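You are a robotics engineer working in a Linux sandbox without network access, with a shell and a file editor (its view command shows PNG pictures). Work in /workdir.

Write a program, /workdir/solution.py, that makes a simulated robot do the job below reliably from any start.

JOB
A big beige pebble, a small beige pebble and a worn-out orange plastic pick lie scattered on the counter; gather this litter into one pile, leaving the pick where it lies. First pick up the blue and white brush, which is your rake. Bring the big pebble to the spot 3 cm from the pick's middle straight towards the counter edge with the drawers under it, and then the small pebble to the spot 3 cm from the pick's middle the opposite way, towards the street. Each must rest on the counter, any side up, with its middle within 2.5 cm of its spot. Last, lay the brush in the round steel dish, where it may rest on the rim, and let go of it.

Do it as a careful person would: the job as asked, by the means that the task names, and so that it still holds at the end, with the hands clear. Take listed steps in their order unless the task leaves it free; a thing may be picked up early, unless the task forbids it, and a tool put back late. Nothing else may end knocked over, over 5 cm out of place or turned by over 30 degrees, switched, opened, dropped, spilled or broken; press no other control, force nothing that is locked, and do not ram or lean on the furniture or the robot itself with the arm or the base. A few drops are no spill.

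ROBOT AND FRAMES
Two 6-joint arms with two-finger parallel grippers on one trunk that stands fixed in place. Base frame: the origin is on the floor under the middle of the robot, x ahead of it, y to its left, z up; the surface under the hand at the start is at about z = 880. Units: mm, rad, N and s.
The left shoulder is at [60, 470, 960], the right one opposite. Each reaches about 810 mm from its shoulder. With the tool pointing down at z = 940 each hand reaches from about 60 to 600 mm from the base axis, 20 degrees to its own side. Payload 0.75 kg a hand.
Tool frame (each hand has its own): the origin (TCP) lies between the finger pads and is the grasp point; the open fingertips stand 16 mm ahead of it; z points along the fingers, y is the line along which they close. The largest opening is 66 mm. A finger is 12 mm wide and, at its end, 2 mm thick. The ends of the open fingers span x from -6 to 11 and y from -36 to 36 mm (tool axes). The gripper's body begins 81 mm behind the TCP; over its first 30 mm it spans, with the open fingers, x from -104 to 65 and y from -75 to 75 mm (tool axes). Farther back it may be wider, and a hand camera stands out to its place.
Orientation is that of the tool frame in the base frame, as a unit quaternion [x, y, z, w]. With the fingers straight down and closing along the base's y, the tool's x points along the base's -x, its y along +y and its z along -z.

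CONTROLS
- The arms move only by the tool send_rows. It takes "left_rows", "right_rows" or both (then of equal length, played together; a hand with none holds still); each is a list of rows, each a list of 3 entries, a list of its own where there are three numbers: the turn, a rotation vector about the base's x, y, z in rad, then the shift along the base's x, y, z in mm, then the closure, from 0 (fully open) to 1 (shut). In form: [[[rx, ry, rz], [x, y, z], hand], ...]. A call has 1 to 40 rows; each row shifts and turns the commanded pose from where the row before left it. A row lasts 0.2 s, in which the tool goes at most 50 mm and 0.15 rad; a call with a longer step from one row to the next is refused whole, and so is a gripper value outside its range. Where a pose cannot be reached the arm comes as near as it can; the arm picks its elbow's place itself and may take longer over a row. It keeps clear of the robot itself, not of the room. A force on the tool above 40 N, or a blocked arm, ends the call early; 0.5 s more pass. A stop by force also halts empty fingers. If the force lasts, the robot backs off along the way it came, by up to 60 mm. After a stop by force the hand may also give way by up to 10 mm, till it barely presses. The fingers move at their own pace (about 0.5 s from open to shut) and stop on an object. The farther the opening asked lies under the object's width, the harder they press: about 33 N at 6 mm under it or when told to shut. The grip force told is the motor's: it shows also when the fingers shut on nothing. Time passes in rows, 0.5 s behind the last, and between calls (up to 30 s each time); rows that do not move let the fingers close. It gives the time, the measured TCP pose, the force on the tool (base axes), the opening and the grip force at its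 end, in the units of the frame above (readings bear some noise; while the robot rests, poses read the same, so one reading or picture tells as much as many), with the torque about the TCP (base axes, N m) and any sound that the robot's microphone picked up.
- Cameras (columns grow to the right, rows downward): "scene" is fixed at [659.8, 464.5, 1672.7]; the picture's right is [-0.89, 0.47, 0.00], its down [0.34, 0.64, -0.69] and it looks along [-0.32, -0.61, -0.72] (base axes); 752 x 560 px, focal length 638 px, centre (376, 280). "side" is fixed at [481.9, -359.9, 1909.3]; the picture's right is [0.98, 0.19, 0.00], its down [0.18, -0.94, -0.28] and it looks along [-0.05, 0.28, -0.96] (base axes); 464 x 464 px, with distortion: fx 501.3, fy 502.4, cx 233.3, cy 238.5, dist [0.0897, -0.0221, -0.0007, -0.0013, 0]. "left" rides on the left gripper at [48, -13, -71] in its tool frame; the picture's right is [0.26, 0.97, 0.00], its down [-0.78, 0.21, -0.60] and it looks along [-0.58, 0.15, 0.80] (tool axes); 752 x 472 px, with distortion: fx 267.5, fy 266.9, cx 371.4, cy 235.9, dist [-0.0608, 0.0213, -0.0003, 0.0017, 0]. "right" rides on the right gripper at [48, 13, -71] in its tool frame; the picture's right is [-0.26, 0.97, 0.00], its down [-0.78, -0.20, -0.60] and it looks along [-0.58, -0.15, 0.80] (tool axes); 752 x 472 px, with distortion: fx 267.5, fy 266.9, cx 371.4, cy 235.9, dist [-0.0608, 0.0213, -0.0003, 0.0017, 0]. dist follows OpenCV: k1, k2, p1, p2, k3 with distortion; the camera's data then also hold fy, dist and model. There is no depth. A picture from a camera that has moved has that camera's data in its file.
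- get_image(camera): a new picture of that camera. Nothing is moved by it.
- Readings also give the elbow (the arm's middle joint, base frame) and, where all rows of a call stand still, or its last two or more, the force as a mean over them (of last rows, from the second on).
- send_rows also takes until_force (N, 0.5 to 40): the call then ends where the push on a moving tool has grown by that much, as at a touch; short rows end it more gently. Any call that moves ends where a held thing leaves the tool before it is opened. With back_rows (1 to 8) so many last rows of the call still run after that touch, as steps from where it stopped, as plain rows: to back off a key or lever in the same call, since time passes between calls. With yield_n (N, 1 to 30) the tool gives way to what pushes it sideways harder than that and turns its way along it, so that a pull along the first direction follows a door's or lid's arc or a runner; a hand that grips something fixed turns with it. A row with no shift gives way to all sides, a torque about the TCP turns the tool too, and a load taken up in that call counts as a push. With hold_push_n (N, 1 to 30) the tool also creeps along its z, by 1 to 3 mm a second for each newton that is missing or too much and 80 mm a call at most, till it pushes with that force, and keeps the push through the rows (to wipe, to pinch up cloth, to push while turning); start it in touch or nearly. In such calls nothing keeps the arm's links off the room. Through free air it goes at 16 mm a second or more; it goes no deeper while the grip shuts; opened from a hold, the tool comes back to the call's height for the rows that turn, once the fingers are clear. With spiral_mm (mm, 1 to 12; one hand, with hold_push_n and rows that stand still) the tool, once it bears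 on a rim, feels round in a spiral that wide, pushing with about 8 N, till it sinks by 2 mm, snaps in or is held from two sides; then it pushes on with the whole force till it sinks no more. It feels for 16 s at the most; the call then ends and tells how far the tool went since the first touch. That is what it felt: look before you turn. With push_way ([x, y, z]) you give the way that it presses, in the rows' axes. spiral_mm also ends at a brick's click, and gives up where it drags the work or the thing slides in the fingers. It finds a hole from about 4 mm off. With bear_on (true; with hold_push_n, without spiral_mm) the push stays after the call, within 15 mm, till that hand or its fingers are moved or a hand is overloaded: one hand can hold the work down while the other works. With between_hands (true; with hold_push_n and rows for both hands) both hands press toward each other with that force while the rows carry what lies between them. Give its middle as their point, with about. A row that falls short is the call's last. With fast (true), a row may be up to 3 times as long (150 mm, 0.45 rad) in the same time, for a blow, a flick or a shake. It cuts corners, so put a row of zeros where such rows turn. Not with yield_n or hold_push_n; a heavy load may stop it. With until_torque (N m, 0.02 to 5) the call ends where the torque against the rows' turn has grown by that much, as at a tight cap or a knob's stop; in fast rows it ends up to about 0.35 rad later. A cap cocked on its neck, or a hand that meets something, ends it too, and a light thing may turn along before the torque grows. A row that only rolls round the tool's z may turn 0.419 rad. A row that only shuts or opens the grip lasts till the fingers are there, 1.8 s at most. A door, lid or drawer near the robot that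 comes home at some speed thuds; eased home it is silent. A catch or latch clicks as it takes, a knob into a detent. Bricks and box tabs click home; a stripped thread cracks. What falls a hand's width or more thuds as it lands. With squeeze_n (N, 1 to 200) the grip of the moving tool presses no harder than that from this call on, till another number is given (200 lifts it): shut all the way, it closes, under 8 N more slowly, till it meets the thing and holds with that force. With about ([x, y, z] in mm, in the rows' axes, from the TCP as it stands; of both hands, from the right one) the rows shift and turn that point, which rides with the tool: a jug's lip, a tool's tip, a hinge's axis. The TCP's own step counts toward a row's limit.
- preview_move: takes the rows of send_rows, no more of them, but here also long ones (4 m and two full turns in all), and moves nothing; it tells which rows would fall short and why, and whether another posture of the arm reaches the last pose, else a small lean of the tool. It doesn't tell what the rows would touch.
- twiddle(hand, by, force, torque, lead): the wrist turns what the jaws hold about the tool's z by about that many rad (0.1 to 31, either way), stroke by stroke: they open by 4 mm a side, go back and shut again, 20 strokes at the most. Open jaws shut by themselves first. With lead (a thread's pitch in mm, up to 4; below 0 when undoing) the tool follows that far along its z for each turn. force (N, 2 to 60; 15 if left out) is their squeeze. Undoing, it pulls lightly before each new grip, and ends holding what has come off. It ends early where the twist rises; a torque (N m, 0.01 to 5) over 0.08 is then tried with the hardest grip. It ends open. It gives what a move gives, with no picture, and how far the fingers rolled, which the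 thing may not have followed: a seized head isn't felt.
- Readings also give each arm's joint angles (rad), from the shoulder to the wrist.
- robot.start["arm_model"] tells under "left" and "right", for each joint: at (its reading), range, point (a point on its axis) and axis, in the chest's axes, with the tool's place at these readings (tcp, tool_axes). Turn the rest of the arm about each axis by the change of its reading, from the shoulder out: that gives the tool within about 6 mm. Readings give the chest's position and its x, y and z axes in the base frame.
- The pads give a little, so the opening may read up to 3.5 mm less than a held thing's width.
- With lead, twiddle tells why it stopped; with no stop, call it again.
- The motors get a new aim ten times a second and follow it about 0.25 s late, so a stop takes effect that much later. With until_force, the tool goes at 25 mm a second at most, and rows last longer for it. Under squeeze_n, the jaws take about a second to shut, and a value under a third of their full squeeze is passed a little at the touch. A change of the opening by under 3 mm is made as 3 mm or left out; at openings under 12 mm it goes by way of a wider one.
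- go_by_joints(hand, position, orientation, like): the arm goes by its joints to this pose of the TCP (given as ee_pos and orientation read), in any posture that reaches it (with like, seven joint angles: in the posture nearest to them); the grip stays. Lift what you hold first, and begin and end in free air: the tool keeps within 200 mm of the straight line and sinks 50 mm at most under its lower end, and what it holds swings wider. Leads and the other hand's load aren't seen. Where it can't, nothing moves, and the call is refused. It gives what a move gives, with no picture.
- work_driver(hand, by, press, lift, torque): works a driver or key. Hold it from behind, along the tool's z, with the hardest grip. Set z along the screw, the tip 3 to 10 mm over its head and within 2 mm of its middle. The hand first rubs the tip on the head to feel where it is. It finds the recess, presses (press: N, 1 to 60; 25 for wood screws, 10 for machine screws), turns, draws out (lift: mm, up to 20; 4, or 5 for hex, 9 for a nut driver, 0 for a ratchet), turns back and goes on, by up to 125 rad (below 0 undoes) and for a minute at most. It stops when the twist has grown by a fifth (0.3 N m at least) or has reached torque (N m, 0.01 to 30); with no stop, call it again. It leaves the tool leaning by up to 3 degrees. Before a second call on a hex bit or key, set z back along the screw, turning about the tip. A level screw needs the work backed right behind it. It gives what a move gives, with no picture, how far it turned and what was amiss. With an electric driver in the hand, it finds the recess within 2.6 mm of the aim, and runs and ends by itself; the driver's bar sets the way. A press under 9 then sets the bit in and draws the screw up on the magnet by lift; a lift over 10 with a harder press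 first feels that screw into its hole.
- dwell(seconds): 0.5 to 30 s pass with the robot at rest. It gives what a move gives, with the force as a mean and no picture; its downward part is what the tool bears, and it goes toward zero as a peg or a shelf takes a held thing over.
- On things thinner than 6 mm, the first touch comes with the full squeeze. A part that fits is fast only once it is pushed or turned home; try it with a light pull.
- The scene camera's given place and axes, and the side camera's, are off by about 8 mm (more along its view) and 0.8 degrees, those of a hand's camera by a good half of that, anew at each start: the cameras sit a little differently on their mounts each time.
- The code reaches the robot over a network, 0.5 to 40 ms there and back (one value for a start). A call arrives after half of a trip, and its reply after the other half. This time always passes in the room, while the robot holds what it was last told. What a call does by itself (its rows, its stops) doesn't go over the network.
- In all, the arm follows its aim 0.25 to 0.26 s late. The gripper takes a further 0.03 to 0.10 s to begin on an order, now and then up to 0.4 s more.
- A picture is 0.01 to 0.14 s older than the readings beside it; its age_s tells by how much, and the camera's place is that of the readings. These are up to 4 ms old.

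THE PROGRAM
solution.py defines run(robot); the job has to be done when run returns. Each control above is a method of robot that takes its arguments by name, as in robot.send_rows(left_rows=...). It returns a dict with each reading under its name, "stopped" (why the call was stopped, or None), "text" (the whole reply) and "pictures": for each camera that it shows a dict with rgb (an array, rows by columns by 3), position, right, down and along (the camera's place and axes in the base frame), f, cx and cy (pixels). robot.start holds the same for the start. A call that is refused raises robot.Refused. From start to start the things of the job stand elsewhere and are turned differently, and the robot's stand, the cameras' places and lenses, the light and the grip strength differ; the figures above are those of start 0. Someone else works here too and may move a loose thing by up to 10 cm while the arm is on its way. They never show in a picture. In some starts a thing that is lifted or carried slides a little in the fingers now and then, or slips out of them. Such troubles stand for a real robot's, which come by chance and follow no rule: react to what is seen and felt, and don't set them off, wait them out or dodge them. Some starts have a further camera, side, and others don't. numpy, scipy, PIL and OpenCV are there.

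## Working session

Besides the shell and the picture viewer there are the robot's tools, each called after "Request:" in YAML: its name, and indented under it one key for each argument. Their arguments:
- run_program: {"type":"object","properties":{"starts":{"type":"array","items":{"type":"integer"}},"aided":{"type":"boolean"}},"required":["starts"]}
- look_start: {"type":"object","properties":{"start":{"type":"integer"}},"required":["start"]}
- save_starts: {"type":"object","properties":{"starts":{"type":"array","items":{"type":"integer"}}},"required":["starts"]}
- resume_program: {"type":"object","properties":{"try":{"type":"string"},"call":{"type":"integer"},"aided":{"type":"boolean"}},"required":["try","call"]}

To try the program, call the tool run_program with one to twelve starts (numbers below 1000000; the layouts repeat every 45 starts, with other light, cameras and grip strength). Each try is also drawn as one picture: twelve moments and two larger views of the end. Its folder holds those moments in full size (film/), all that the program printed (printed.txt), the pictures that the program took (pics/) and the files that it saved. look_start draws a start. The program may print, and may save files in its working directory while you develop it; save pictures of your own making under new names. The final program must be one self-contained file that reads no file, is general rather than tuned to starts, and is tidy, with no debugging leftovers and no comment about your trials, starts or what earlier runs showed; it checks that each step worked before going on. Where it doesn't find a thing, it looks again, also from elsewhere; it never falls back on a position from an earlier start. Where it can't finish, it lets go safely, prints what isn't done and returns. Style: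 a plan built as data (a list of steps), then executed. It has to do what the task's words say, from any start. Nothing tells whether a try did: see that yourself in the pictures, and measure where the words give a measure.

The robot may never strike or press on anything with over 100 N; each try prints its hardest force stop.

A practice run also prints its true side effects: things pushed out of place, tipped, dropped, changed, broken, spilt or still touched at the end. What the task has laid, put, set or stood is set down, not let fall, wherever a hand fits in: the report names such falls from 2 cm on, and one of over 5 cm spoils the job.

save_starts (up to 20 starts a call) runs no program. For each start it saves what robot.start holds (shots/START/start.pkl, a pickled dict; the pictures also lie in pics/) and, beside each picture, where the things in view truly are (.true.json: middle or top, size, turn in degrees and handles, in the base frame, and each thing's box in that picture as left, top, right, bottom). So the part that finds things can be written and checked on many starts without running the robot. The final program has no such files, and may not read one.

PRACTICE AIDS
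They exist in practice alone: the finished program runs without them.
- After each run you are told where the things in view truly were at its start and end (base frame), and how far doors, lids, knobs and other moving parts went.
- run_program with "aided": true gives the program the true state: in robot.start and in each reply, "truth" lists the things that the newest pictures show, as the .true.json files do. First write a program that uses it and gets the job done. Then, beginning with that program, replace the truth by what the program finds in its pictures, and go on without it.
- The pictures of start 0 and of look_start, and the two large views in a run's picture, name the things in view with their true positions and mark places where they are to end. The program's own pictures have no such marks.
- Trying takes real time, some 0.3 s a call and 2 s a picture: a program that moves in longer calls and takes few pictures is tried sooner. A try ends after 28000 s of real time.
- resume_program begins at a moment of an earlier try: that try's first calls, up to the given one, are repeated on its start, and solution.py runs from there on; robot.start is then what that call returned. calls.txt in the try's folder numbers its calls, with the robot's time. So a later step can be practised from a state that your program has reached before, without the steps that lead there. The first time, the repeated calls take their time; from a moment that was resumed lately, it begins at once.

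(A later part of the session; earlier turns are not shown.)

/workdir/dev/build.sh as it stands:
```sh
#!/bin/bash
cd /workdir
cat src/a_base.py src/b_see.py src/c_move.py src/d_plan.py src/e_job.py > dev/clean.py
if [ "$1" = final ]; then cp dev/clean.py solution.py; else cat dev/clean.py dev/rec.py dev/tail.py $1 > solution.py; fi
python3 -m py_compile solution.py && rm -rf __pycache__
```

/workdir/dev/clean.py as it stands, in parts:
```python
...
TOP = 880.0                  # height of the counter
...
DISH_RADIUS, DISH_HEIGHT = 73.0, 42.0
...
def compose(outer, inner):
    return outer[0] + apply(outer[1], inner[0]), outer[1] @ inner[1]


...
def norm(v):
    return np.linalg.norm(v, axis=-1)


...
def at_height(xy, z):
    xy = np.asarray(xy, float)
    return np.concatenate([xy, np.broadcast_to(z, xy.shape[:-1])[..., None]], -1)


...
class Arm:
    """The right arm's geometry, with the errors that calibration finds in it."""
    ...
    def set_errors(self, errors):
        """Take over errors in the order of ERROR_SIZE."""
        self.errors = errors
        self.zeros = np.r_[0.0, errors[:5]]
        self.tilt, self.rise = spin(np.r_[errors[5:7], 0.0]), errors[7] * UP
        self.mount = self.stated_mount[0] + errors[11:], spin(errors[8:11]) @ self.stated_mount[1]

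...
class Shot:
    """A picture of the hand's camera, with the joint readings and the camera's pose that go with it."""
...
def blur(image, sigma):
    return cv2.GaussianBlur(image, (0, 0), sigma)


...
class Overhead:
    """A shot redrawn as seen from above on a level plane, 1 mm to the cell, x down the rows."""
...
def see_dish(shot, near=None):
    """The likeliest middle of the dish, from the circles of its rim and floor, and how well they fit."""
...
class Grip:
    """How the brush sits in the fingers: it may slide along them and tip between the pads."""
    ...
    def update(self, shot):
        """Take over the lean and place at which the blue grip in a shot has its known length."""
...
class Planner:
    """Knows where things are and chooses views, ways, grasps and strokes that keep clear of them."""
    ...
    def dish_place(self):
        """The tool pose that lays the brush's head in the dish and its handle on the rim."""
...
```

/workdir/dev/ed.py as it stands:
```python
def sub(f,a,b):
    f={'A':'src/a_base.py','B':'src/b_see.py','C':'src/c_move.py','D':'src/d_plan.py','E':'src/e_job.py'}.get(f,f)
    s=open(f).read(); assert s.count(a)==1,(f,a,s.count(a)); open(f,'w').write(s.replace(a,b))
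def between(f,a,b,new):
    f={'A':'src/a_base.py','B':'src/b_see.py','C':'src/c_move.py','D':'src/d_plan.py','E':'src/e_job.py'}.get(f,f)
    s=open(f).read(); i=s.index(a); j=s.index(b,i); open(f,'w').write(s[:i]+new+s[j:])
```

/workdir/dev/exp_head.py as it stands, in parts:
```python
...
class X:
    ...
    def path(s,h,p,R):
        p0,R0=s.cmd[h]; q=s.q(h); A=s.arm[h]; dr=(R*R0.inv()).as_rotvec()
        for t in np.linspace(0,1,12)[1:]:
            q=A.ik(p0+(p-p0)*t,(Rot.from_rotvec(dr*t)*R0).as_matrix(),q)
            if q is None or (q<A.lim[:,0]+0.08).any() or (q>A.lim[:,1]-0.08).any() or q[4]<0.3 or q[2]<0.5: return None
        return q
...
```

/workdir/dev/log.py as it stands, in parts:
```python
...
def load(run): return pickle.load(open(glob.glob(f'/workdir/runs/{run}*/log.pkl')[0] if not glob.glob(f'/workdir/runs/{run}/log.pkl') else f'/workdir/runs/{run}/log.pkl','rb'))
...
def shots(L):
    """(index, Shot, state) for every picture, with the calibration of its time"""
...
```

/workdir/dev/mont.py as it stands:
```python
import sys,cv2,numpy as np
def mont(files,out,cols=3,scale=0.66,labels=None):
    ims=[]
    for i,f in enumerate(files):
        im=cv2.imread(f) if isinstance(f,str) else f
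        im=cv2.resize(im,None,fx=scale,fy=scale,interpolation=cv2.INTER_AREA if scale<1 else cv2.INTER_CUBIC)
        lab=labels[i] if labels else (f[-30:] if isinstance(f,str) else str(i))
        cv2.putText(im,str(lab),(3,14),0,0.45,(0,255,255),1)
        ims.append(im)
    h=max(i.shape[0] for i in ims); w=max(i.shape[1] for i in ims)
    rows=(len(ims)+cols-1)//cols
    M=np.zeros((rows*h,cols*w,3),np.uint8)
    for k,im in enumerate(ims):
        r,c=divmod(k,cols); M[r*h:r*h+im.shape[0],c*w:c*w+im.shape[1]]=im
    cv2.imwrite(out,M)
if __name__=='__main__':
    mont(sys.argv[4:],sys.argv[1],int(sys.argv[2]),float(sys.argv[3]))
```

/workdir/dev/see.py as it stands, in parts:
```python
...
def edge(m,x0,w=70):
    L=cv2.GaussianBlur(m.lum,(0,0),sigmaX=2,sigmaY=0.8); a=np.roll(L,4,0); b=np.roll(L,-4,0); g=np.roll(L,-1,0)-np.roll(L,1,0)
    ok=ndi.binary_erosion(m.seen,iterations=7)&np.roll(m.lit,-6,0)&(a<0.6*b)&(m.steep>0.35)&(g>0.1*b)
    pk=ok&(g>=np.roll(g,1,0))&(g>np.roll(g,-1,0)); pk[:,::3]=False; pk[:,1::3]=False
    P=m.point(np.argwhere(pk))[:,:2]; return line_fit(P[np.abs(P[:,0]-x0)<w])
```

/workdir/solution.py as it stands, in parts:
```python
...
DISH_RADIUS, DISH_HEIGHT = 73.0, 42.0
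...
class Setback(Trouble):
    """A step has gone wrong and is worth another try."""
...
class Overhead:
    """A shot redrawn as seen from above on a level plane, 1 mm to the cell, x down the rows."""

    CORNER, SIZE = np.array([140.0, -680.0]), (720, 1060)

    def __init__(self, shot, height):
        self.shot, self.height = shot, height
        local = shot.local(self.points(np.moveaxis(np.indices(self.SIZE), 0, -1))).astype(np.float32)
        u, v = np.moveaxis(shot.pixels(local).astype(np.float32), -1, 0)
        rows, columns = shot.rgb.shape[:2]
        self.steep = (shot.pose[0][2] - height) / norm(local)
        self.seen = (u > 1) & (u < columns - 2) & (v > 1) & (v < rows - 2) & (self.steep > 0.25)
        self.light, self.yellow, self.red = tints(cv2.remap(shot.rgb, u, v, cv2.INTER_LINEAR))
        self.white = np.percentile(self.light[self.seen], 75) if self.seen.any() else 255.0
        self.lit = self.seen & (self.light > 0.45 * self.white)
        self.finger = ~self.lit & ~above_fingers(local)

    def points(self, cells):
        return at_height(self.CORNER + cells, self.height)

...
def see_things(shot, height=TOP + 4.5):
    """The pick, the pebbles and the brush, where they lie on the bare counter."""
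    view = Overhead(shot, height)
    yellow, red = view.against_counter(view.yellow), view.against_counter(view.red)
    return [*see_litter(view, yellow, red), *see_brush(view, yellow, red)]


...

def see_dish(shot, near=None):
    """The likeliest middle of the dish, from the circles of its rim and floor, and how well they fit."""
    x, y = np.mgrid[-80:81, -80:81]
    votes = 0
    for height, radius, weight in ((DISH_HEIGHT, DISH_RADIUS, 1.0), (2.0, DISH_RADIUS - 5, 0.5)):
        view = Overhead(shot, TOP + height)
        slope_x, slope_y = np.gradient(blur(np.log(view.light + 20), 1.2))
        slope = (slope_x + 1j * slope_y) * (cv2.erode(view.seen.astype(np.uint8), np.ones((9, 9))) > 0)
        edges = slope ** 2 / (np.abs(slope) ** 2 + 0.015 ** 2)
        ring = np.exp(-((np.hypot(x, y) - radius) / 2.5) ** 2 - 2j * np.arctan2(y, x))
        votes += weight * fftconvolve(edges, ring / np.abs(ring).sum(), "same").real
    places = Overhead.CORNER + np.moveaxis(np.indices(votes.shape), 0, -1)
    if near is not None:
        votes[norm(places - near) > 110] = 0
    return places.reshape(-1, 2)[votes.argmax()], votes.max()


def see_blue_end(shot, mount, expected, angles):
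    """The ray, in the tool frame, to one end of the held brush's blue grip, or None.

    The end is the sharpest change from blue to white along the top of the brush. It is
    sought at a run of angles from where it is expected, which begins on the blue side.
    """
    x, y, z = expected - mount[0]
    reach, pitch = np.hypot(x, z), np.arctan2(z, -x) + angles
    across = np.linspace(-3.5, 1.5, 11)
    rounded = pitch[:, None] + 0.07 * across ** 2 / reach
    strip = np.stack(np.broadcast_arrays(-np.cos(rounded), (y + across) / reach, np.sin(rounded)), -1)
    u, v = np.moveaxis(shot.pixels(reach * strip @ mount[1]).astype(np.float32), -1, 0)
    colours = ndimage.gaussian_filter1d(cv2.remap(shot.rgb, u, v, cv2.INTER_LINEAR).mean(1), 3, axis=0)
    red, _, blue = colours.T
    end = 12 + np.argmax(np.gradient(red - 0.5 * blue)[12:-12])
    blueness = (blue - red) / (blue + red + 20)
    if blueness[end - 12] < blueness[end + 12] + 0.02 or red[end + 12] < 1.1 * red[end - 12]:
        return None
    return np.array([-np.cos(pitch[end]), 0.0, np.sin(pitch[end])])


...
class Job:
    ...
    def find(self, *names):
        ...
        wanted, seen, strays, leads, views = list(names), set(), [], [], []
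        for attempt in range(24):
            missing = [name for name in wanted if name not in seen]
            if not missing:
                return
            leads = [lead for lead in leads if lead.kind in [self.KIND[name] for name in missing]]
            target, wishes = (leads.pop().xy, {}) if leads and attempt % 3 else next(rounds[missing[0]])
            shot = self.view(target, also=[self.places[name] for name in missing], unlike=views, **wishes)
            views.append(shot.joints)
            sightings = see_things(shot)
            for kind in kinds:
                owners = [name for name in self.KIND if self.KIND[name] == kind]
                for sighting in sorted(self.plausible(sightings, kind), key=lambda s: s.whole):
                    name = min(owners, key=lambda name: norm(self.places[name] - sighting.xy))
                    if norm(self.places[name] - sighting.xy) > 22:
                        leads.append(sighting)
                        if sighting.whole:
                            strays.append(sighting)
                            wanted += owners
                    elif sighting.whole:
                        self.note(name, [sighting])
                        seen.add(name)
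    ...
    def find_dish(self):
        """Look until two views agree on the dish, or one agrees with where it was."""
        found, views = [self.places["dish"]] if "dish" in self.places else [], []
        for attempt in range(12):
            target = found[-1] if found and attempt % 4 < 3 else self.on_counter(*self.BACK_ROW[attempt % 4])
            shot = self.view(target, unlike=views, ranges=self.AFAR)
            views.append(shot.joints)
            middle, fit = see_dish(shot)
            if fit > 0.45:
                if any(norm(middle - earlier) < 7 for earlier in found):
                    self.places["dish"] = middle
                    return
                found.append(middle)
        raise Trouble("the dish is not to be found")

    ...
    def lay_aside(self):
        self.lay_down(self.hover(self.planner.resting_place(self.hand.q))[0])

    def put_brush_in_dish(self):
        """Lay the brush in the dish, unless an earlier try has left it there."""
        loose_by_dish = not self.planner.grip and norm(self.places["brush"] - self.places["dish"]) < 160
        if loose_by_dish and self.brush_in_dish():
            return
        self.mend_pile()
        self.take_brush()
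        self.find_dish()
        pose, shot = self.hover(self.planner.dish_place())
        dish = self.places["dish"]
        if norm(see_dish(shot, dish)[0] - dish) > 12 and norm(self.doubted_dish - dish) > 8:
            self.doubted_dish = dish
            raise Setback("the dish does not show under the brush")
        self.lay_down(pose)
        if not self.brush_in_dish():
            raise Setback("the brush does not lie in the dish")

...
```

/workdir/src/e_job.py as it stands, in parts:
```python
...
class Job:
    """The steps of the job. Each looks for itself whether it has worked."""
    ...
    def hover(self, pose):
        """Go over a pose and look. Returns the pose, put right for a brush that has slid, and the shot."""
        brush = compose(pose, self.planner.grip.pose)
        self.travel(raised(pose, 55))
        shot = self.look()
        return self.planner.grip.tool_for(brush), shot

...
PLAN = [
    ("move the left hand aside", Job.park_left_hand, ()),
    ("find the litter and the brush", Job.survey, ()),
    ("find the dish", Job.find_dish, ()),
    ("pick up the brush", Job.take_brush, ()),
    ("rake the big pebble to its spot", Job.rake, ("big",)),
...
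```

View /workdir/view/a.png

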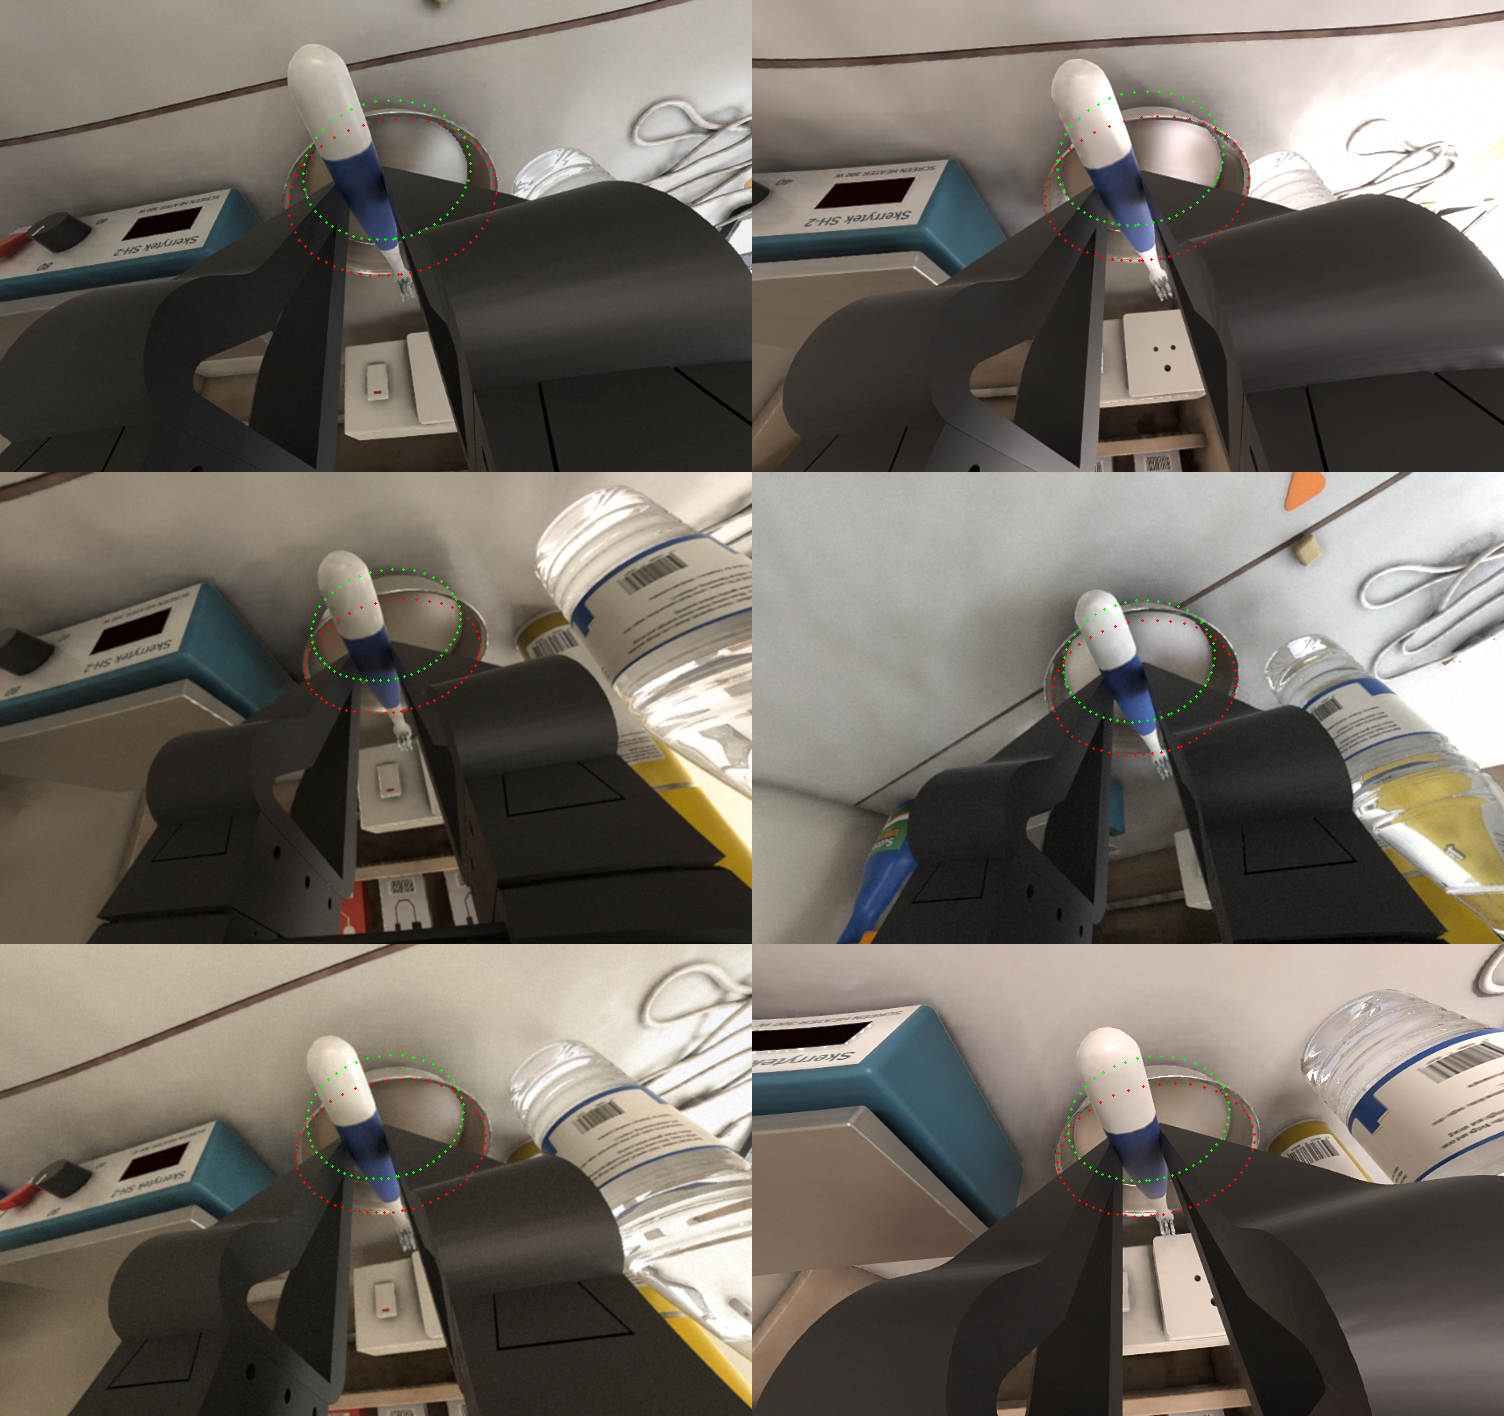

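```bash
cd /workdir && cat > dev/t34.py <<'E'
exec(open('/workdir/dev/log.py').read().split("if __name__")[0])
H=pickle.load(open('/workdir/dev/hover.pkl','rb'))
def rim_votes(shot,band,fing,eps,rad,sig):
    x,y=np.mgrid[-84:85,-84:85]
    view=Overhead(shot,TOP+DISH_HEIGHT)
    places=Overhead.CORNER+np.moveaxis(np.indices(view.SIZE),0,-1)
    local=shot.local(at_height(places,TOP+DISH_HEIGHT)); X,Y,Z=np.moveaxis(local,-1,0)
    free=(Y<0.2*np.abs(X)-fing*Z)&(np.abs(X/Z-(0.16+0.55*Y/Z))>band)&(cv2.erode(view.seen.astype(np.uint8),np.ones((9,9)))>0)
    sx,sy=np.gradient(blur(np.log(view.light+20),sig)); slope=(sx+1j*sy)*free
    edges=slope**2/(np.abs(slope)**2+eps**2)
    ring=np.exp(-((np.hypot(x,y)-rad)/2.5)**2-2j*np.arctan2(y,x)); ring/=np.abs(ring).sum()
    share=fftconvolve(free.astype(float),np.abs(ring),'same')
    return places,fftconvolve(edges,ring,'same').real/np.maximum(share,0.2),share
for cfg in [(0.17,0.28,0.015,73,1.2),(0.17,0.22,0.015,73,1.2),(0.17,0.22,0.025,74,0.8),(0.0,0.22,0.015,74,0.8),(0.0,0.28,0.015,74,0.8)]:
    good=[];bad=[];sh=[];offs=[]
    for run,s,dish in H:
        shot=Shot.__new__(Shot); shot.__dict__=s
        places,v,share=rim_votes(shot,*cfg)
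        m=norm(places-dish)<10; good.append(v[m].max()); sh.append(share[m].mean()); offs.append(places[m][v[m].argmax()]-dish)
        bad.append([v[norm(places-dish-[o,0])<10].max() for o in(-100,-80,-60,-45,-35,-28,28,35,45,60,80,100)])
    np.set_printoptions(precision=2)
    print(cfg,'good',np.percentile(good,[0,5,25,50]),'share',np.percentile(sh,[0,50]),'off',np.mean(offs,0),np.std(offs,0)); print('   bad max',np.max(bad,0))
E
python3 dev/t34.py
```

```text
(0.17, 0.28, 0.015, 73, 1.2) good [0.48 0.56 0.67 0.7 ] share [0.11 0.25] off [-3.1   0.38] [2.98 1.88]
   bad max [0.14 0.25 0.4  0.55 0.59 0.63 0.32 0.3  0.3  0.19 0.12 0.  ]
(0.17, 0.22, 0.015, 73, 1.2) good [0.51 0.55 0.64 0.69] share [0.19 0.32] off [-3.12  0.35] [2.65 1.61]
   bad max [0.14 0.21 0.41 0.54 0.54 0.57 0.38 0.31 0.31 0.22 0.22 0.  ]
(0.17, 0.22, 0.025, 74, 0.8) good [0.45 0.49 0.57 0.61] share [0.19 0.32] off [-1.6   0.35] [2.13 1.39]
   bad max [0.13 0.18 0.32 0.37 0.41 0.45 0.27 0.25 0.25 0.18 0.17 0.  ]
(0.0, 0.22, 0.015, 74, 0.8) good [0.37 0.4  0.45 0.5 ] share [0.3  0.42] off [-1.95  0.2 ] [2.5  1.76]
   bad max [0.12 0.21 0.38 0.48 0.5  0.47 0.33 0.36 0.36 0.24 0.19 0.01]
(0.0, 0.28, 0.015, 74, 0.8) good [0.39 0.4  0.45 0.49] share [0.21 0.35] off [-2.15 -0.23] [3.04 1.97]
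   bad max [0.14 0.25 0.35 0.5  0.51 0.5  0.27 0.28 0.28 0.24 0.13 0.  ]
```

```bash
cd /workdir && python3 - <<'E'
s=open('dev/t34.py').read()
s=s[:s.index('for cfg in')]+'''
for cfg in [(0.17,0.22,0.015,73,1.2),(0.17,0.22,0.025,74,0.8),(0.17,0.22,0.04,74,0.8),(0.17,0.28,0.03,74,0.8),(0.17,0.22,0.03,73,1.0),(0.17,0.22,0.06,74,0.8)]:
    good=[];far=[]
    for run,s,dish in H:
        shot=Shot.__new__(Shot); shot.__dict__=s
        places,v,share=rim_votes(shot,*cfg); d=norm(places-dish)
        good.append(v[d<12].max()); far.append(v[(d>18)&(d<110)].max())
    np.set_printoptions(precision=2); good=np.array(good); far=np.array(far)
    print(cfg,'good',np.percentile(good,[0,5,25,50]),'far',np.percentile(far,[50,95,100]),'margin',np.sort(good-far)[:6])
'''
open('dev/t35.py','w').write(s)
E
python3 dev/t35.py
```

```text
(0.17, 0.22, 0.015, 73, 1.2) good [0.51 0.55 0.64 0.69] far [0.47 0.56 0.63] margin [0.01 0.05 0.1  0.14 0.15 0.15]
(0.17, 0.22, 0.025, 74, 0.8) good [0.45 0.49 0.57 0.61] far [0.39 0.5  0.57] margin [0.06 0.07 0.11 0.12 0.15 0.15]
(0.17, 0.22, 0.04, 74, 0.8) good [0.39 0.44 0.5  0.55] far [0.33 0.44 0.49] margin [0.09 0.1  0.11 0.11 0.13 0.14]
(0.17, 0.28, 0.03, 74, 0.8) good [0.42 0.48 0.55 0.62] far [0.38 0.52 0.64] margin [-0.12  0.02  0.07  0.13  0.15  0.16]
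(0.17, 0.22, 0.03, 73, 1.0) good [0.44 0.49 0.55 0.6 ] far [0.37 0.48 0.54] margin [0.07 0.1  0.11 0.13 0.13 0.13]
(0.17, 0.22, 0.06, 74, 0.8) good [0.31 0.37 0.41 0.47] far [0.27 0.37 0.41] margin [0.06 0.09 0.1  0.1  0.11 0.12]
```

```bash
cd /workdir && cat > dev/t36.py <<'E'
exec(open('/workdir/dev/log.py').read().split("if __name__")[0])
import os
for run in ('015_start0','015_start34','015_start32','015_start27'):
    L=load(run); st=[k for n,k,r in L if n=='mark:lay_down'][-1]
    arm=Arm(L[0][2]); arm.set_errors(st['errors']); P=Planner(arm); P.edge=st['edge']; P.headroom=0; P.places.update(st['places'])
    g=Grip.__new__(Grip); g.height=5.5; g.at=40; P.grip=g; y=st['places']['dish'][1]
    print(run,'edge %.0f lane %.0f'%(P.edge[0],y))
    for lean in (0.47,0.53,0.6,0.68,0.75):
        g.lean=lean; o=[]
        for depth in (380,400,420,440,455,470):
            P.places['dish']=np.array([P.edge[0]+depth,y])
            try:
                b=compose(P.dish_place(),g.pose); tip=b[0]+b[1]@[190,0,0]
                o.append('s%2.0f r%2.0f z%2.0f'%(np.degrees(-np.arcsin(b[1][2,0])),norm(tip[:2]-P.places['dish']),tip[2]-880))
            except Trouble: o.append('     --    ')
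        print('  ',lean,' | '.join(o))
fits=[]
for d in sorted(glob.glob('/workdir/runs/01[25]*')):
    L=load(os.path.basename(d)); i=[i for i,(n,k,r) in enumerate(L) if n=='mark:lay_down'][-1]
    j,s,st=[x for x in shots(L) if x[0]>i][0]; m,f=see_dish(s); fits.append('%.2f/%.0f'%(f,norm(m-st['places']['dish'])))
print(fits)
E
python3 dev/t36.py; python3 - <<'E'
import json,glob
o=set()
for f in glob.glob('/workdir/shots/*/pics/*scene.true.json')+glob.glob('/workdir/shots/*/pics/*side.true.json'):
    T=json.load(open(f)); T=T if isinstance(T,list) else T.get('things',T.get('truth'))
    d={t['name']:t.get('centre') for t in T}
    if d.get('steel parts dish') and d.get('repair counter'): o.add((round(d['steel parts dish'][0]-d['repair counter'][0]+400),round(d['repair counter'][0])))
print(sorted(o))
E
```

```text
015_start0 edge 291 lane -179
   0.47 s 8 r56 z25 | s 8 r44 z27 | s 8 r44 z27 |      --     |      --     |      --    
   0.53 s11 r56 z19 | s 8 r56 z25 | s 8 r44 z27 | s 8 r44 z27 |      --     |      --    
   0.6 s14 r56 z12 | s 8 r56 z25 | s 8 r44 z27 | s 8 r44 z27 | s 8 r44 z27 |      --    
   0.68 s17 r56 z 5 | s11 r56 z19 | s 8 r56 z25 | s 8 r44 z27 | s 8 r44 z27 |      --    
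   0.75 s17 r56 z 5 | s14 r56 z12 | s 8 r56 z25 | s 8 r56 z25 | s 8 r44 z27 | s 8 r44 z27
015_start34 edge 272 lane -144
   0.47 s 8 r56 z25 | s 8 r44 z27 | s 8 r44 z27 |      --     |      --     |      --    
   0.53 s11 r56 z19 | s 8 r56 z25 | s 8 r44 z27 | s 8 r44 z27 |      --     |      --    
   0.6 s14 r56 z12 | s 8 r56 z25 | s 8 r44 z27 | s 8 r44 z27 | s 8 r44 z27 |      --    
   0.68 s17 r56 z 5 | s11 r56 z19 | s 8 r56 z25 | s 8 r44 z27 | s 8 r44 z27 |      --    
   0.75 s17 r56 z 5 | s14 r56 z12 | s 8 r56 z25 | s 8 r56 z25 | s 8 r44 z27 | s 8 r44 z27
015_start32 edge 299 lane -281
   0.47 s14 r56 z12 | s 8 r56 z25 | s 8 r44 z27 | s 8 r44 z27 | s 8 r44 z27 |      --    
   0.53 s17 r56 z 5 | s11 r56 z19 | s 8 r56 z25 | s 8 r44 z27 | s 8 r44 z27 |      --    
   0.6 s17 r56 z 5 | s14 r56 z12 | s11 r56 z19 | s 8 r44 z27 | s 8 r44 z27 | s 8 r44 z27
   0.68 s17 r56 z 5 | s17 r56 z 5 | s14 r56 z12 | s 8 r50 z26 | s 8 r44 z27 | s 8 r44 z27
   0.75 s17 r56 z 5 | s17 r56 z 5 | s17 r56 z 5 | s 8 r56 z25 | s 8 r44 z27 | s11 r44 z21
015_start27 edge 277 lane -201
   0.47 s11 r56 z19 | s 8 r56 z25 | s 8 r44 z27 | s 8 r44 z27 |      --     |      --    
   0.53 s17 r56 z 5 | s11 r56 z19 | s 8 r56 z25 | s 8 r44 z27 | s 8 r44 z27 |      --    
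   0.6 s17 r56 z 5 | s14 r56 z12 | s 8 r56 z25 | s 8 r44 z27 | s 8 r44 z27 | s 8 r44 z27
   0.68 s17 r56 z 5 | s17 r56 z 5 | s 8 r56 z25 | s 8 r56 z25 | s 8 r44 z27 | s 8 r44 z27
   0.75 s17 r56 z 5 | s17 r56 z 5 | s11 r56 z19 | s 8 r56 z25 | s 8 r44 z27 | s 8 r44 z27
['0.62/1', '0.61/6', '0.57/1', '0.65/1', '0.62/1', '0.69/2', '0.66/1', '0.55/5', '0.61/3', '0.55/5', '0.55/9', '0.64/1', '0.55/8', '0.73/10', '0.59/4', '0.58/3', '0.59/1', '0.65/3', '0.55/3', '0.54/6', '0.50/4', '0.67/1', '0.59/2', '0.50/1']
[(287, 636), (321, 686), (322, 686), (330, 636), (331, 636), (338, 636), (340, 636), (342, 636), (343, 636), (345, 636), (347, 636), (352, 636), (354, 636), (354, 686), (359, 636), (361, 636), (366, 636), (368, 686), (369, 636), (373, 636), (375, 686), (376, 636), (380, 636), (380, 686), (390, 636), (393, 686), (394, 636), (396, 636), (397, 636), (402, 686), (404, 636), (409, 636), (411, 636), (412, 636), (415, 686), (425, 636), (428, 636), (431, 636), (432, 636), (435, 686), (438, 686)]
```

```bash
cd /workdir && cp solution.py dev/final_v1.py && python3 - <<'E'
exec(open('dev/ed.py').read())
between('B','def see_dish(shot','def see_blue_end','''def circle_fit(view, radius, faint, visible=True):
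    """How well a circle around each cell follows edges that are not faint, and how much of it shows."""
    x, y = np.mgrid[-80:81, -80:81]
    ring = np.exp(-((np.hypot(x, y) - radius) / 2.5) ** 2)
    ring /= ring.sum()
    usable = (cv2.erode(view.seen.astype(np.uint8), np.ones((9, 9))) > 0) & visible
    slope_x, slope_y = np.gradient(blur(np.log(view.light + 20), 1.2))
    slope = (slope_x + 1j * slope_y) * usable
    edges = slope ** 2 / (np.abs(slope) ** 2 + faint ** 2)
    fit = fftconvolve(edges, ring * np.exp(-2j * np.arctan2(y, x)), "same").real
    return fit, fftconvolve(usable, ring, "same")


def see_dish(shot):
    """The middle of the dish, from the circles of its rim and its floor, or None."""
    fit = (circle_fit(Overhead(shot, TOP + DISH_HEIGHT), DISH_RADIUS, 0.015)[0]
           + 0.5 * circle_fit(Overhead(shot, TOP + 2), DISH_RADIUS - 5, 0.015)[0])
    return Overhead.PLACES.reshape(-1, 2)[fit.argmax()] if fit.max() > 0.45 else None


def dish_is_below(shot, middle):
    """Whether the arcs of rim that show on both sides of the held brush put the dish at this place."""
    view = Overhead(shot, TOP + DISH_HEIGHT)
    x, y, z = np.moveaxis(shot.local(at_height(view.PLACES, view.height)), -1, 0)
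    visible = (y < 0.2 * np.abs(x) - 0.22 * z) & (np.abs(x - 0.55 * y - 0.16 * z) > 0.17 * z)
    fit, share = circle_fit(view, DISH_RADIUS + 1, 0.03, visible)
    fit, off = fit / np.maximum(share, 0.2), norm(view.PLACES - middle)
    return fit[off < 12].max() >= max(fit[off < 110].max(), 0.33)


''')
sub('B','''    CORNER, SIZE = np.array([140.0, -680.0]), (720, 1060)
''','''    PLACES = np.moveaxis(np.mgrid[140.0:860, -680.0:380], 0, -1)
''')
sub('B','shot.local(self.points(np.moveaxis(np.indices(self.SIZE), 0, -1))).astype','shot.local(at_height(self.PLACES, height)).astype')
sub('B','at_height(self.CORNER + cells, self.height)','at_height(self.PLACES[0, 0] + cells, self.height)')
sub('E','''            middle, fit = see_dish(shot)
            if fit > 0.45:
''','''            middle = see_dish(shot)
            if middle is not None:
''')
sub('E','''            views.append(shot.joints)
            for sighting in see_things(shot, TOP + DISH_HEIGHT + 5):
''','''            views.append(shot.joints)
            middle = see_dish(shot)
            if middle is not None:
                self.places["dish"] = middle
            for sighting in see_things(shot, TOP + DISH_HEIGHT + 5):
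''')
sub('E','''        pose, shot = self.hover(self.planner.dish_place())
        dish = self.places["dish"]
        if norm(see_dish(shot, dish)[0] - dish) > 12 and norm(self.doubted_dish - dish) > 8:
''','''        try:
            pose = self.planner.dish_place()
        except Trouble as trouble:
            self.lay_aside()
            raise Setback("the dish is out of reach with this hold on the brush") from trouble
        pose, shot = self.hover(pose)
        dish = self.places["dish"]
        if not dish_is_below(shot, dish) and norm(self.doubted_dish - dish) > 8:
''')
E
grep -n "CORNER\|SIZE" src/*.py; dev/build.sh; cat > dev/t37.py <<'E'
exec(open('/workdir/dev/log.py').read().split("if __name__")[0])
old={}; exec(open('/workdir/dev/final_v1.py').read(),old)
H=pickle.load(open('/workdir/dev/hover.pkl','rb')); ok=[]; bad=[]
for run,s,dish in H:
    shot=Shot.__new__(Shot); shot.__dict__=s
    ok.append(dish_is_below(shot,dish)); bad.append([dish_is_below(shot,dish+[o,0]) for o in(-100,-60,-35,-22,22,35,60)])
print(np.mean(ok),np.mean(bad,0))
L=load('015_start34')
for i,s,st in shots(L)[16:]:
    a=see_dish(s); b,f=old['see_dish'](s)
    assert (a is None)==(f<=0.45) and (a is None or norm(a-b)==0)
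    assert all(norm(x.xy-y.xy)==0 for x,y in zip(see_things(s),old['see_things'](s)))
print('same')
E
python3 dev/t37.py; cat dev/exp6.py
```

```text
src/a_base.py:152:    ERROR_SIZE = np.array([0.015, 0.015, 0.06, 0.05, 0.03, 0.005, 0.005, 4.0,
src/a_base.py:165:        self.set_errors(np.zeros(len(self.ERROR_SIZE)))
src/a_base.py:168:        """Take over errors in the order of ERROR_SIZE."""
src/b_see.py:309:    count = len(arm.ERROR_SIZE)
src/b_see.py:317:        arm.set_errors(x[:count] * arm.ERROR_SIZE)
src/b_see.py:341:        x = np.r_[arm.errors / arm.ERROR_SIZE, edge, np.ravel([middle_of(g) for g in groups])]
1.0 [0. 0. 0. 0. 0. 0. 0.]
same


# ---- dev only: upset the program's beliefs and force odd grasps
_grasp=Planner.grasp; _n=[0]; _variant=[0]
def grasp(self,middle,heading):
    _n[0]+=1
    if _n[0]>2 or self.arm is None or _done[0]: return _grasp(self,middle,heading)
    roll,lean={0:(0.3,self.wanted_lean()),1:(-0.3,self.wanted_lean()),2:(0.0,-0.3)}[_variant[0]]
    tips=at_height(middle+(GRIP_AT-BLUE_ENDS[:,0].mean())*way(heading),TOP+7*abs(roll))
    pose=posed(aimed(heading,roll,lean),FINGERTIP,tips)
    print('forced grasp',roll,lean,self.strain(pose),self.strain(raised(pose,60)))
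    return pose if np.isfinite(self.strain(pose)+self.strain(raised(pose,60))) else _grasp(self,middle,heading)
Planner.grasp=grasp
_done=[False]
_pick_up=Job.pick_up
def pick_up(self):
    _pick_up(self); _done[0]=True
Job.pick_up=pick_up
def upset(job,name,by):
    job.places[name]=job.places[name]+by; print('upset',name)
def choose(job):
    _variant[0]=2 if job.places['dish'][1]<-200 else 1; print('variant',_variant[0])
def fail(job):
    if _variant[0]==2: raise Trouble('a test')
PLAN[3:3]=[('v',choose,())]
PLAN[5:5]=[('u',upset,('big',[60,-50])),('u',upset,('small',[-40,70]))]
PLAN[8:8]=[('u',upset,('pick',[50,60])),('f',fail,())]
PLAN[11:11]=[('u',upset,('dish',[-30,80]))]
```

```bash
cd /workdir && cat > dev/exp7.py <<'E'


# ---- dev only: aim at a stale dish place once
_below=dish_is_below; _fake=[0]
def dish_is_below(shot,middle):
    r=_below(shot,middle)
    if _fake[0]==1: _fake[0]=2; print('check said',r); return True
    return r
_find_dish=Job.find_dish
def find_dish(self):
    _find_dish(self)
    if self.planner.grip and _fake[0]==0:
        x=self.places['dish'][0]; by=-85 if x>710 else -50 if x>630 else 60
        self.places['dish']=self.places['dish']+[by,0]; _fake[0]=1; print('stale by',by)
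Job.find_dish=find_dish
Job.mend_pile=lambda self:None
PLAN[:]=PLAN[:4]+[PLAN[6],PLAN[8]]
E
dev/build.sh dev/exp7.py
```

```text
(no output)
```

Request:
run_program:
  starts: [3,34,14]
  aided: true

```text
start 3: the program ran to its end; ended at 352 s after 176 calls; force stops 0; side effects: none; picture: runs/017_start3/film.png
truly, at the start (base frame, mm): board brush middle [361.0, -410.0, 888.0], turned 135.0 degrees; pebble middle [305.0, -74.0, 885.0], turned 132.0 degrees; repair counter middle [686.0, 176.0, 441.0], turned -90.0 degrees; pebble middle [385.0, 104.0, 884.0], turned -13.0 degrees; steel parts dish middle [724.0, -204.0, 901.0], turned 90.0 degrees; orange opening pick middle [452.0, -79.0, 880.0], turned -90.0 degrees; tool drawer middle [467.0, -13.0, 761.0], slid to 0.0 (shut 0.0, open 340.0); lid middle [655.0, -78.0, 1090.0], turned 180.0 degrees; cleaning alcohol bottle middle [655.0, -78.0, 986.0], turned -180.0 degrees; yellowed printed case middle [624.0, 154.0, 885.0], turned -91.0 degrees; white usb cable middle [673.0, 50.0, 885.0]; heater temperature dial middle [596.0, -460.0, 917.0], turned to 0.0 degrees (shut -135.0, open 135.0)
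truly, at the end (base frame, mm): board brush middle [610.0, -206.0, 917.0], turned 11.0 degrees; pebble middle [305.0, -74.0, 885.0], turned 132.0 degrees; repair counter middle [686.0, 176.0, 441.0], turned -90.0 degrees; pebble middle [385.0, 104.0, 884.0], turned -13.0 degrees; steel parts dish middle [724.0, -204.0, 901.0], turned 90.0 degrees; cleaning alcohol bottle middle [655.0, -78.0, 986.0], turned -180.0 degrees; orange opening pick middle [452.0, -79.0, 880.0], turned -90.0 degrees; lid middle [655.0, -78.0, 1090.0], turned 180.0 degrees; contact cleaner can middle [750.0, -72.0, 977.0], turned 180.0 degrees; hutch socket switch middle [810.0, -257.0, 985.0], turned to -8.0 degrees (shut -8.0, open 8.0); screen heater middle [675.0, -435.0, 926.0], turned -90.0 degrees; heater temperature dial middle [596.0, -460.0, 917.0], turned to 0.0 degrees (shut -135.0, open 135.0); lid middle [750.0, -72.0, 1070.0], turned 180.0 degrees; heater switch middle [600.0, -508.0, 918.0], turned to -9.0 degrees (shut -9.0, open 9.0); white usb cable middle [673.0, 50.0, 885.0]; tool drawer middle [467.0, -13.0, 761.0], slid to 0.0 (shut 0.0, open 340.0)
truly, parts that move: tool drawer slides from 0 (shut) to 340 (open) mm: 0 at the start, 0 to 0 on the way, 0 at the end; heater temperature dial turns from -135 (shut) to 135 (open) degrees: 0 at the start, 0 to 0 on the way, 0 at the end; heater switch turns from -9 (shut) to 9 (open) degrees: -9 at the start, -9 to -9 on the way, -9 at the end; screen cleaner trigger turns from 0 (shut) to 20 (open) degrees: -0 at the start, -0 to -0 on the way, -0 at the end; ticket drawer slides from 0 (shut) to 340 (open) mm: 0 at the start, 0 to 0 on the way, 0 at the end; hutch socket switch turns from -8 (shut) to 8 (open) degrees: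 -8 at the start, -8 to -8 on the way, -8 at the end; battery drawer slides from 0 (shut) to 340 (open) mm: 0 at the start, 0 to 0 on the way, 0 at the end
stale by -85
check said False
Trying again: the brush does not lie in the dish.
Trying again: the brush is no longer under the hand.
Trying again: the brush is no longer under the hand.
Trying again: the brush is no longer under the hand.
Trying again: the brush is no longer under the hand.
Trying again: the brush is no longer under the hand.
Trying again: the brush is no longer under the hand.
Trying again: the brush is no longer under the hand.
Trying again: the brush is no longer under the hand.
Stopped: the brush is no longer under the hand. Not done: lay the brush in the dish; draw the hand clear.

start 34: the program ran to its end; ended at 129 s after 73 calls; force stops 0; side effects: none; picture: runs/017_start34/film.png
truly, at the start (base frame, mm): board brush middle [337.0, -256.0, 888.0], turned -55.0 degrees; pebble middle [345.0, 198.0, 885.0], turned 41.0 degrees; repair counter middle [686.0, 226.0, 441.0], turned -90.0 degrees; pebble middle [529.0, -9.0, 884.0], turned -8.0 degrees; steel parts dish middle [661.0, -153.0, 901.0], turned 178.0 degrees; orange opening pick middle [378.0, 31.0, 880.0], turned -90.0 degrees; tool drawer middle [467.0, 37.0, 761.0], slid to 0.0 (shut 0.0, open 340.0); yellowed printed case middle [624.0, 204.0, 885.0], turned -91.0 degrees; lid middle [655.0, -28.0, 1090.0], turned 180.0 degrees; cleaning alcohol bottle middle [655.0, -28.0, 986.0], turned -180.0 degrees; white usb cable middle [673.0, 100.0, 885.0]; heater temperature dial middle [596.0, -410.0, 917.0], turned to 0.0 degrees (shut -135.0, open 135.0); silver foil battery middle [675.0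, 299.0, 885.0], turned -109.0 degrees; usb cable plug middle [731.0, 114.0, 884.0], turned -128.0 degrees; heater switch middle [600.0, -458.0, 918.0], turned to -9.0 degrees (shut -9.0, open 9.0)
truly, at the end (base frame, mm): board brush middle [567.0, -161.0, 922.0], turned 12.0 degrees; pebble middle [345.0, 198.0, 885.0], turned 41.0 degrees; repair counter middle [686.0, 226.0, 441.0], turned -90.0 degrees; pebble middle [529.0, -9.0, 884.0], turned -8.0 degrees; steel parts dish middle [661.0, -153.0, 901.0], turned 178.0 degrees; orange opening pick middle [378.0, 31.0, 880.0], turned -90.0 degrees; lid middle [655.0, -28.0, 1090.0], turned 180.0 degrees; cleaning alcohol bottle middle [655.0, -28.0, 986.0], turned -180.0 degrees; heater temperature dial middle [596.0, -410.0, 917.0], turned to 0.0 degrees (shut -135.0, open 135.0); heater switch middle [600.0, -458.0, 918.0], turned to -9.0 degrees (shut -9.0, open 9.0)
truly, parts that move: tool drawer slides from 0 (shut) to 340 (open) mm: 0 at the start, 0 to 0 on the way, 0 at the end; heater temperature dial turns from -135 (shut) to 135 (open) degrees: 0 at the start, 0 to 0 on the way, 0 at the end; heater switch turns from -9 (shut) to 9 (open) degrees: -9 at the start, -9 to -9 on the way, -9 at the end; ticket drawer slides from 0 (shut) to 340 (open) mm: 0 at the start, 0 to 0 on the way, 0 at the end; screen cleaner trigger turns from 0 (shut) to 20 (open) degrees: -0 at the start, -0 to -0 on the way, -0 at the end; hutch socket switch turns from -8 (shut) to 8 (open) degrees: -8 at the start, -8 to -8 on the way, -8 at the end; battery drawer slides from 0 (shut) to 340 (open) mm: 0 at the start, 0 to 0 on the way, 0 at the end
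Trying again: the brush is no longer under the hand.
stale by -50
check said False
Both pebbles lie by the pick and the brush lies in the dish.

start 14: the program ran to its end; ended at 163 s after 80 calls; force stops 0; side effects: none; picture: runs/017_start14/film.png
truly, at the start (base frame, mm): board brush middle [337.0, -334.0, 888.0], turned 27.0 degrees; pebble middle [327.0, 24.0, 885.0], turned 69.0 degrees; repair counter middle [636.0, 226.0, 441.0], turned -90.0 degrees; pebble middle [324.0, 153.0, 884.0], turned -15.0 degrees; steel parts dish middle [523.0, -154.0, 901.0], turned -178.0 degrees; orange opening pick middle [463.0, -6.0, 880.0], turned -90.0 degrees; lid middle [605.0, -28.0, 1090.0], turned 180.0 degrees; tool drawer middle [417.0, 37.0, 761.0], slid to 0.0 (shut 0.0, open 340.0); cleaning alcohol bottle middle [605.0, -28.0, 986.0], turned -180.0 degrees; yellowed printed case middle [574.0, 204.0, 885.0], turned -91.0 degrees; heater temperature dial middle [546.0, -410.0, 917.0], turned to 0.0 degrees (shut -135.0, open 135.0); white usb cable middle [623.0, 100.0, 885.0]; heater switch middle [550.0, -458.0, 918.0], turned to -9.0 degrees (shut -9.0, open 9.0); screen heater middle [625.0, -385.0, 926.0], turned -90.0 degrees; screen cleaner trigger middle [555.0, -539.0, 1060.0], turned to -0.0 degrees (shut 0.0, open 20.0); ticket drawer middle [416.0, -415.0, 752.0], slid to 0.0 (shut 0.0, open 340.0)
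truly, at the end (base frame, mm): board brush middle [556.0, -159.0, 922.0], turned 8.0 degrees; pebble middle [327.0, 24.0, 885.0], turned 69.0 degrees; repair counter middle [636.0, 226.0, 441.0], turned -90.0 degrees; pebble middle [324.0, 153.0, 884.0], turned -15.0 degrees; steel parts dish middle [523.0, -154.0, 901.0], turned -178.0 degrees; lid middle [605.0, -28.0, 1090.0], turned 180.0 degrees; cleaning alcohol bottle middle [605.0, -28.0, 986.0], turned -180.0 degrees; lid middle [700.0, -22.0, 1070.0], turned 180.0 degrees; orange opening pick middle [463.0, -6.0, 880.0], turned -90.0 degrees; heater temperature dial middle [546.0, -410.0, 917.0], turned to 0.0 degrees (shut -135.0, open 135.0); screen heater middle [625.0, -385.0, 926.0], turned -90.0 degrees; hutch socket switch middle [760.0, -207.0, 985.0], turned to -8.0 degrees (shut -8.0, open 8.0); contact cleaner can middle [700.0, -22.0, 977.0], turned 180.0 degrees; heater switch middle [550.0, -458.0, 918.0], turned to -9.0 degrees (shut -9.0, open 9.0); screen cleaner trigger middle [555.0, -539.0, 1060.0], turned to -0.0 degrees (shut 0.0, open 20.0); white usb cable middle [623.0, 100.0, 885.0]
truly, parts that move: tool drawer slides from 0 (shut) to 340 (open) mm: 0 at the start, 0 to 0 on the way, 0 at the end; heater temperature dial turns from -135 (shut) to 135 (open) degrees: 0 at the start, 0 to 0 on the way, 0 at the end; heater switch turns from -9 (shut) to 9 (open) degrees: -9 at the start, -9 to -9 on the way, -9 at the end; screen cleaner trigger turns from 0 (shut) to 20 (open) degrees: -0 at the start, -0 to -0 on the way, -0 at the end; ticket drawer slides from 0 (shut) to 340 (open) mm: 0 at the start, 0 to 0 on the way, 0 at the end; battery drawer slides from 0 (shut) to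 340 (open) mm: 0 at the start, 0 to 0 on the way, 0 at the end; hutch socket switch turns from -8 (shut) to 8 (open) degrees: -8 at the start, -8 to -8 on the way, -8 at the end
stale by 60
check said False
Trying again: the brush does not lie in the dish.
Stopped: the brush lies where it cannot be taken. Not done: lay the brush in the dish; draw the hand clear.
```

```bash
cd /workdir && cat > dev/t38.py <<'E'
exec(open('/workdir/dev/log.py').read().split("if __name__")[0])
ims=[]
for run in ('017_start34','017_start14','017_start3'):
    L=load(run); i=[i for i,(n,k,r) in enumerate(L) if n=='mark:lay_down'][0]
    for j,s,st in [x for x in shots(L) if x[0]>i][:3]:
        print(run,j,'cam',s.pose[0],'dish',see_dish(s),'belief',st['places']['dish'],[(x.xy,round(np.degrees(x.heading)),x.whole) for x in see_things(s,TOP+47) if x.kind=='brush'])
        ims.append(cv2.resize(s.rgb,None,fx=.65,fy=.65))
cv2.imwrite('/workdir/view/a.png',np.vstack([np.hstack(ims[k:k+3]) for k in (0,3)])[...,::-1])
E
python3 dev/t38.py
```

```text
017_start34 110 cam [ 452.1 -185.9 1153.1] dish None belief [ 602. -144.] [(array([ 521. , -163.3]), 14, np.True_)]
017_start14 96 cam [ 437.1 -203.3 1155.5] dish [ 512. -149.] belief [ 578. -147.] [(array([ 510. , -161.2]), 10, np.True_), (array([ 570.4, -462.1]), 95, np.False_)]
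017_start14 99 cam [ 501.9 -275.5 1144.7] dish [ 516. -146.] belief [ 512. -149.] [(array([ 514.9, -166.6]), 15, np.True_)]
017_start14 102 cam [ 445.7 -102.1 1157.6] dish [ 513. -148.] belief [ 516. -146.] [(array([ 510.7, -154.1]), 4, np.True_)]
017_start3 93 cam [ 455.6 -211.9 1138.4] dish [ 734. -208.] belief [ 651. -206.] [(array([ 571.7, -215.4]), 9, np.True_), (array([ 599.4, -552.9]), 301, np.False_)]
017_start3 96 cam [ 495.7 -322.8 1134.9] dish [ 735. -206.] belief [ 734. -208.] [(array([ 577. , -227.5]), 17, np.True_)]
017_start3 99 cam [ 509.  -177.3 1156.5] dish [ 733. -210.] belief [ 735. -206.] [(array([ 578.4, -211.9]), 7, np.True_)]
```

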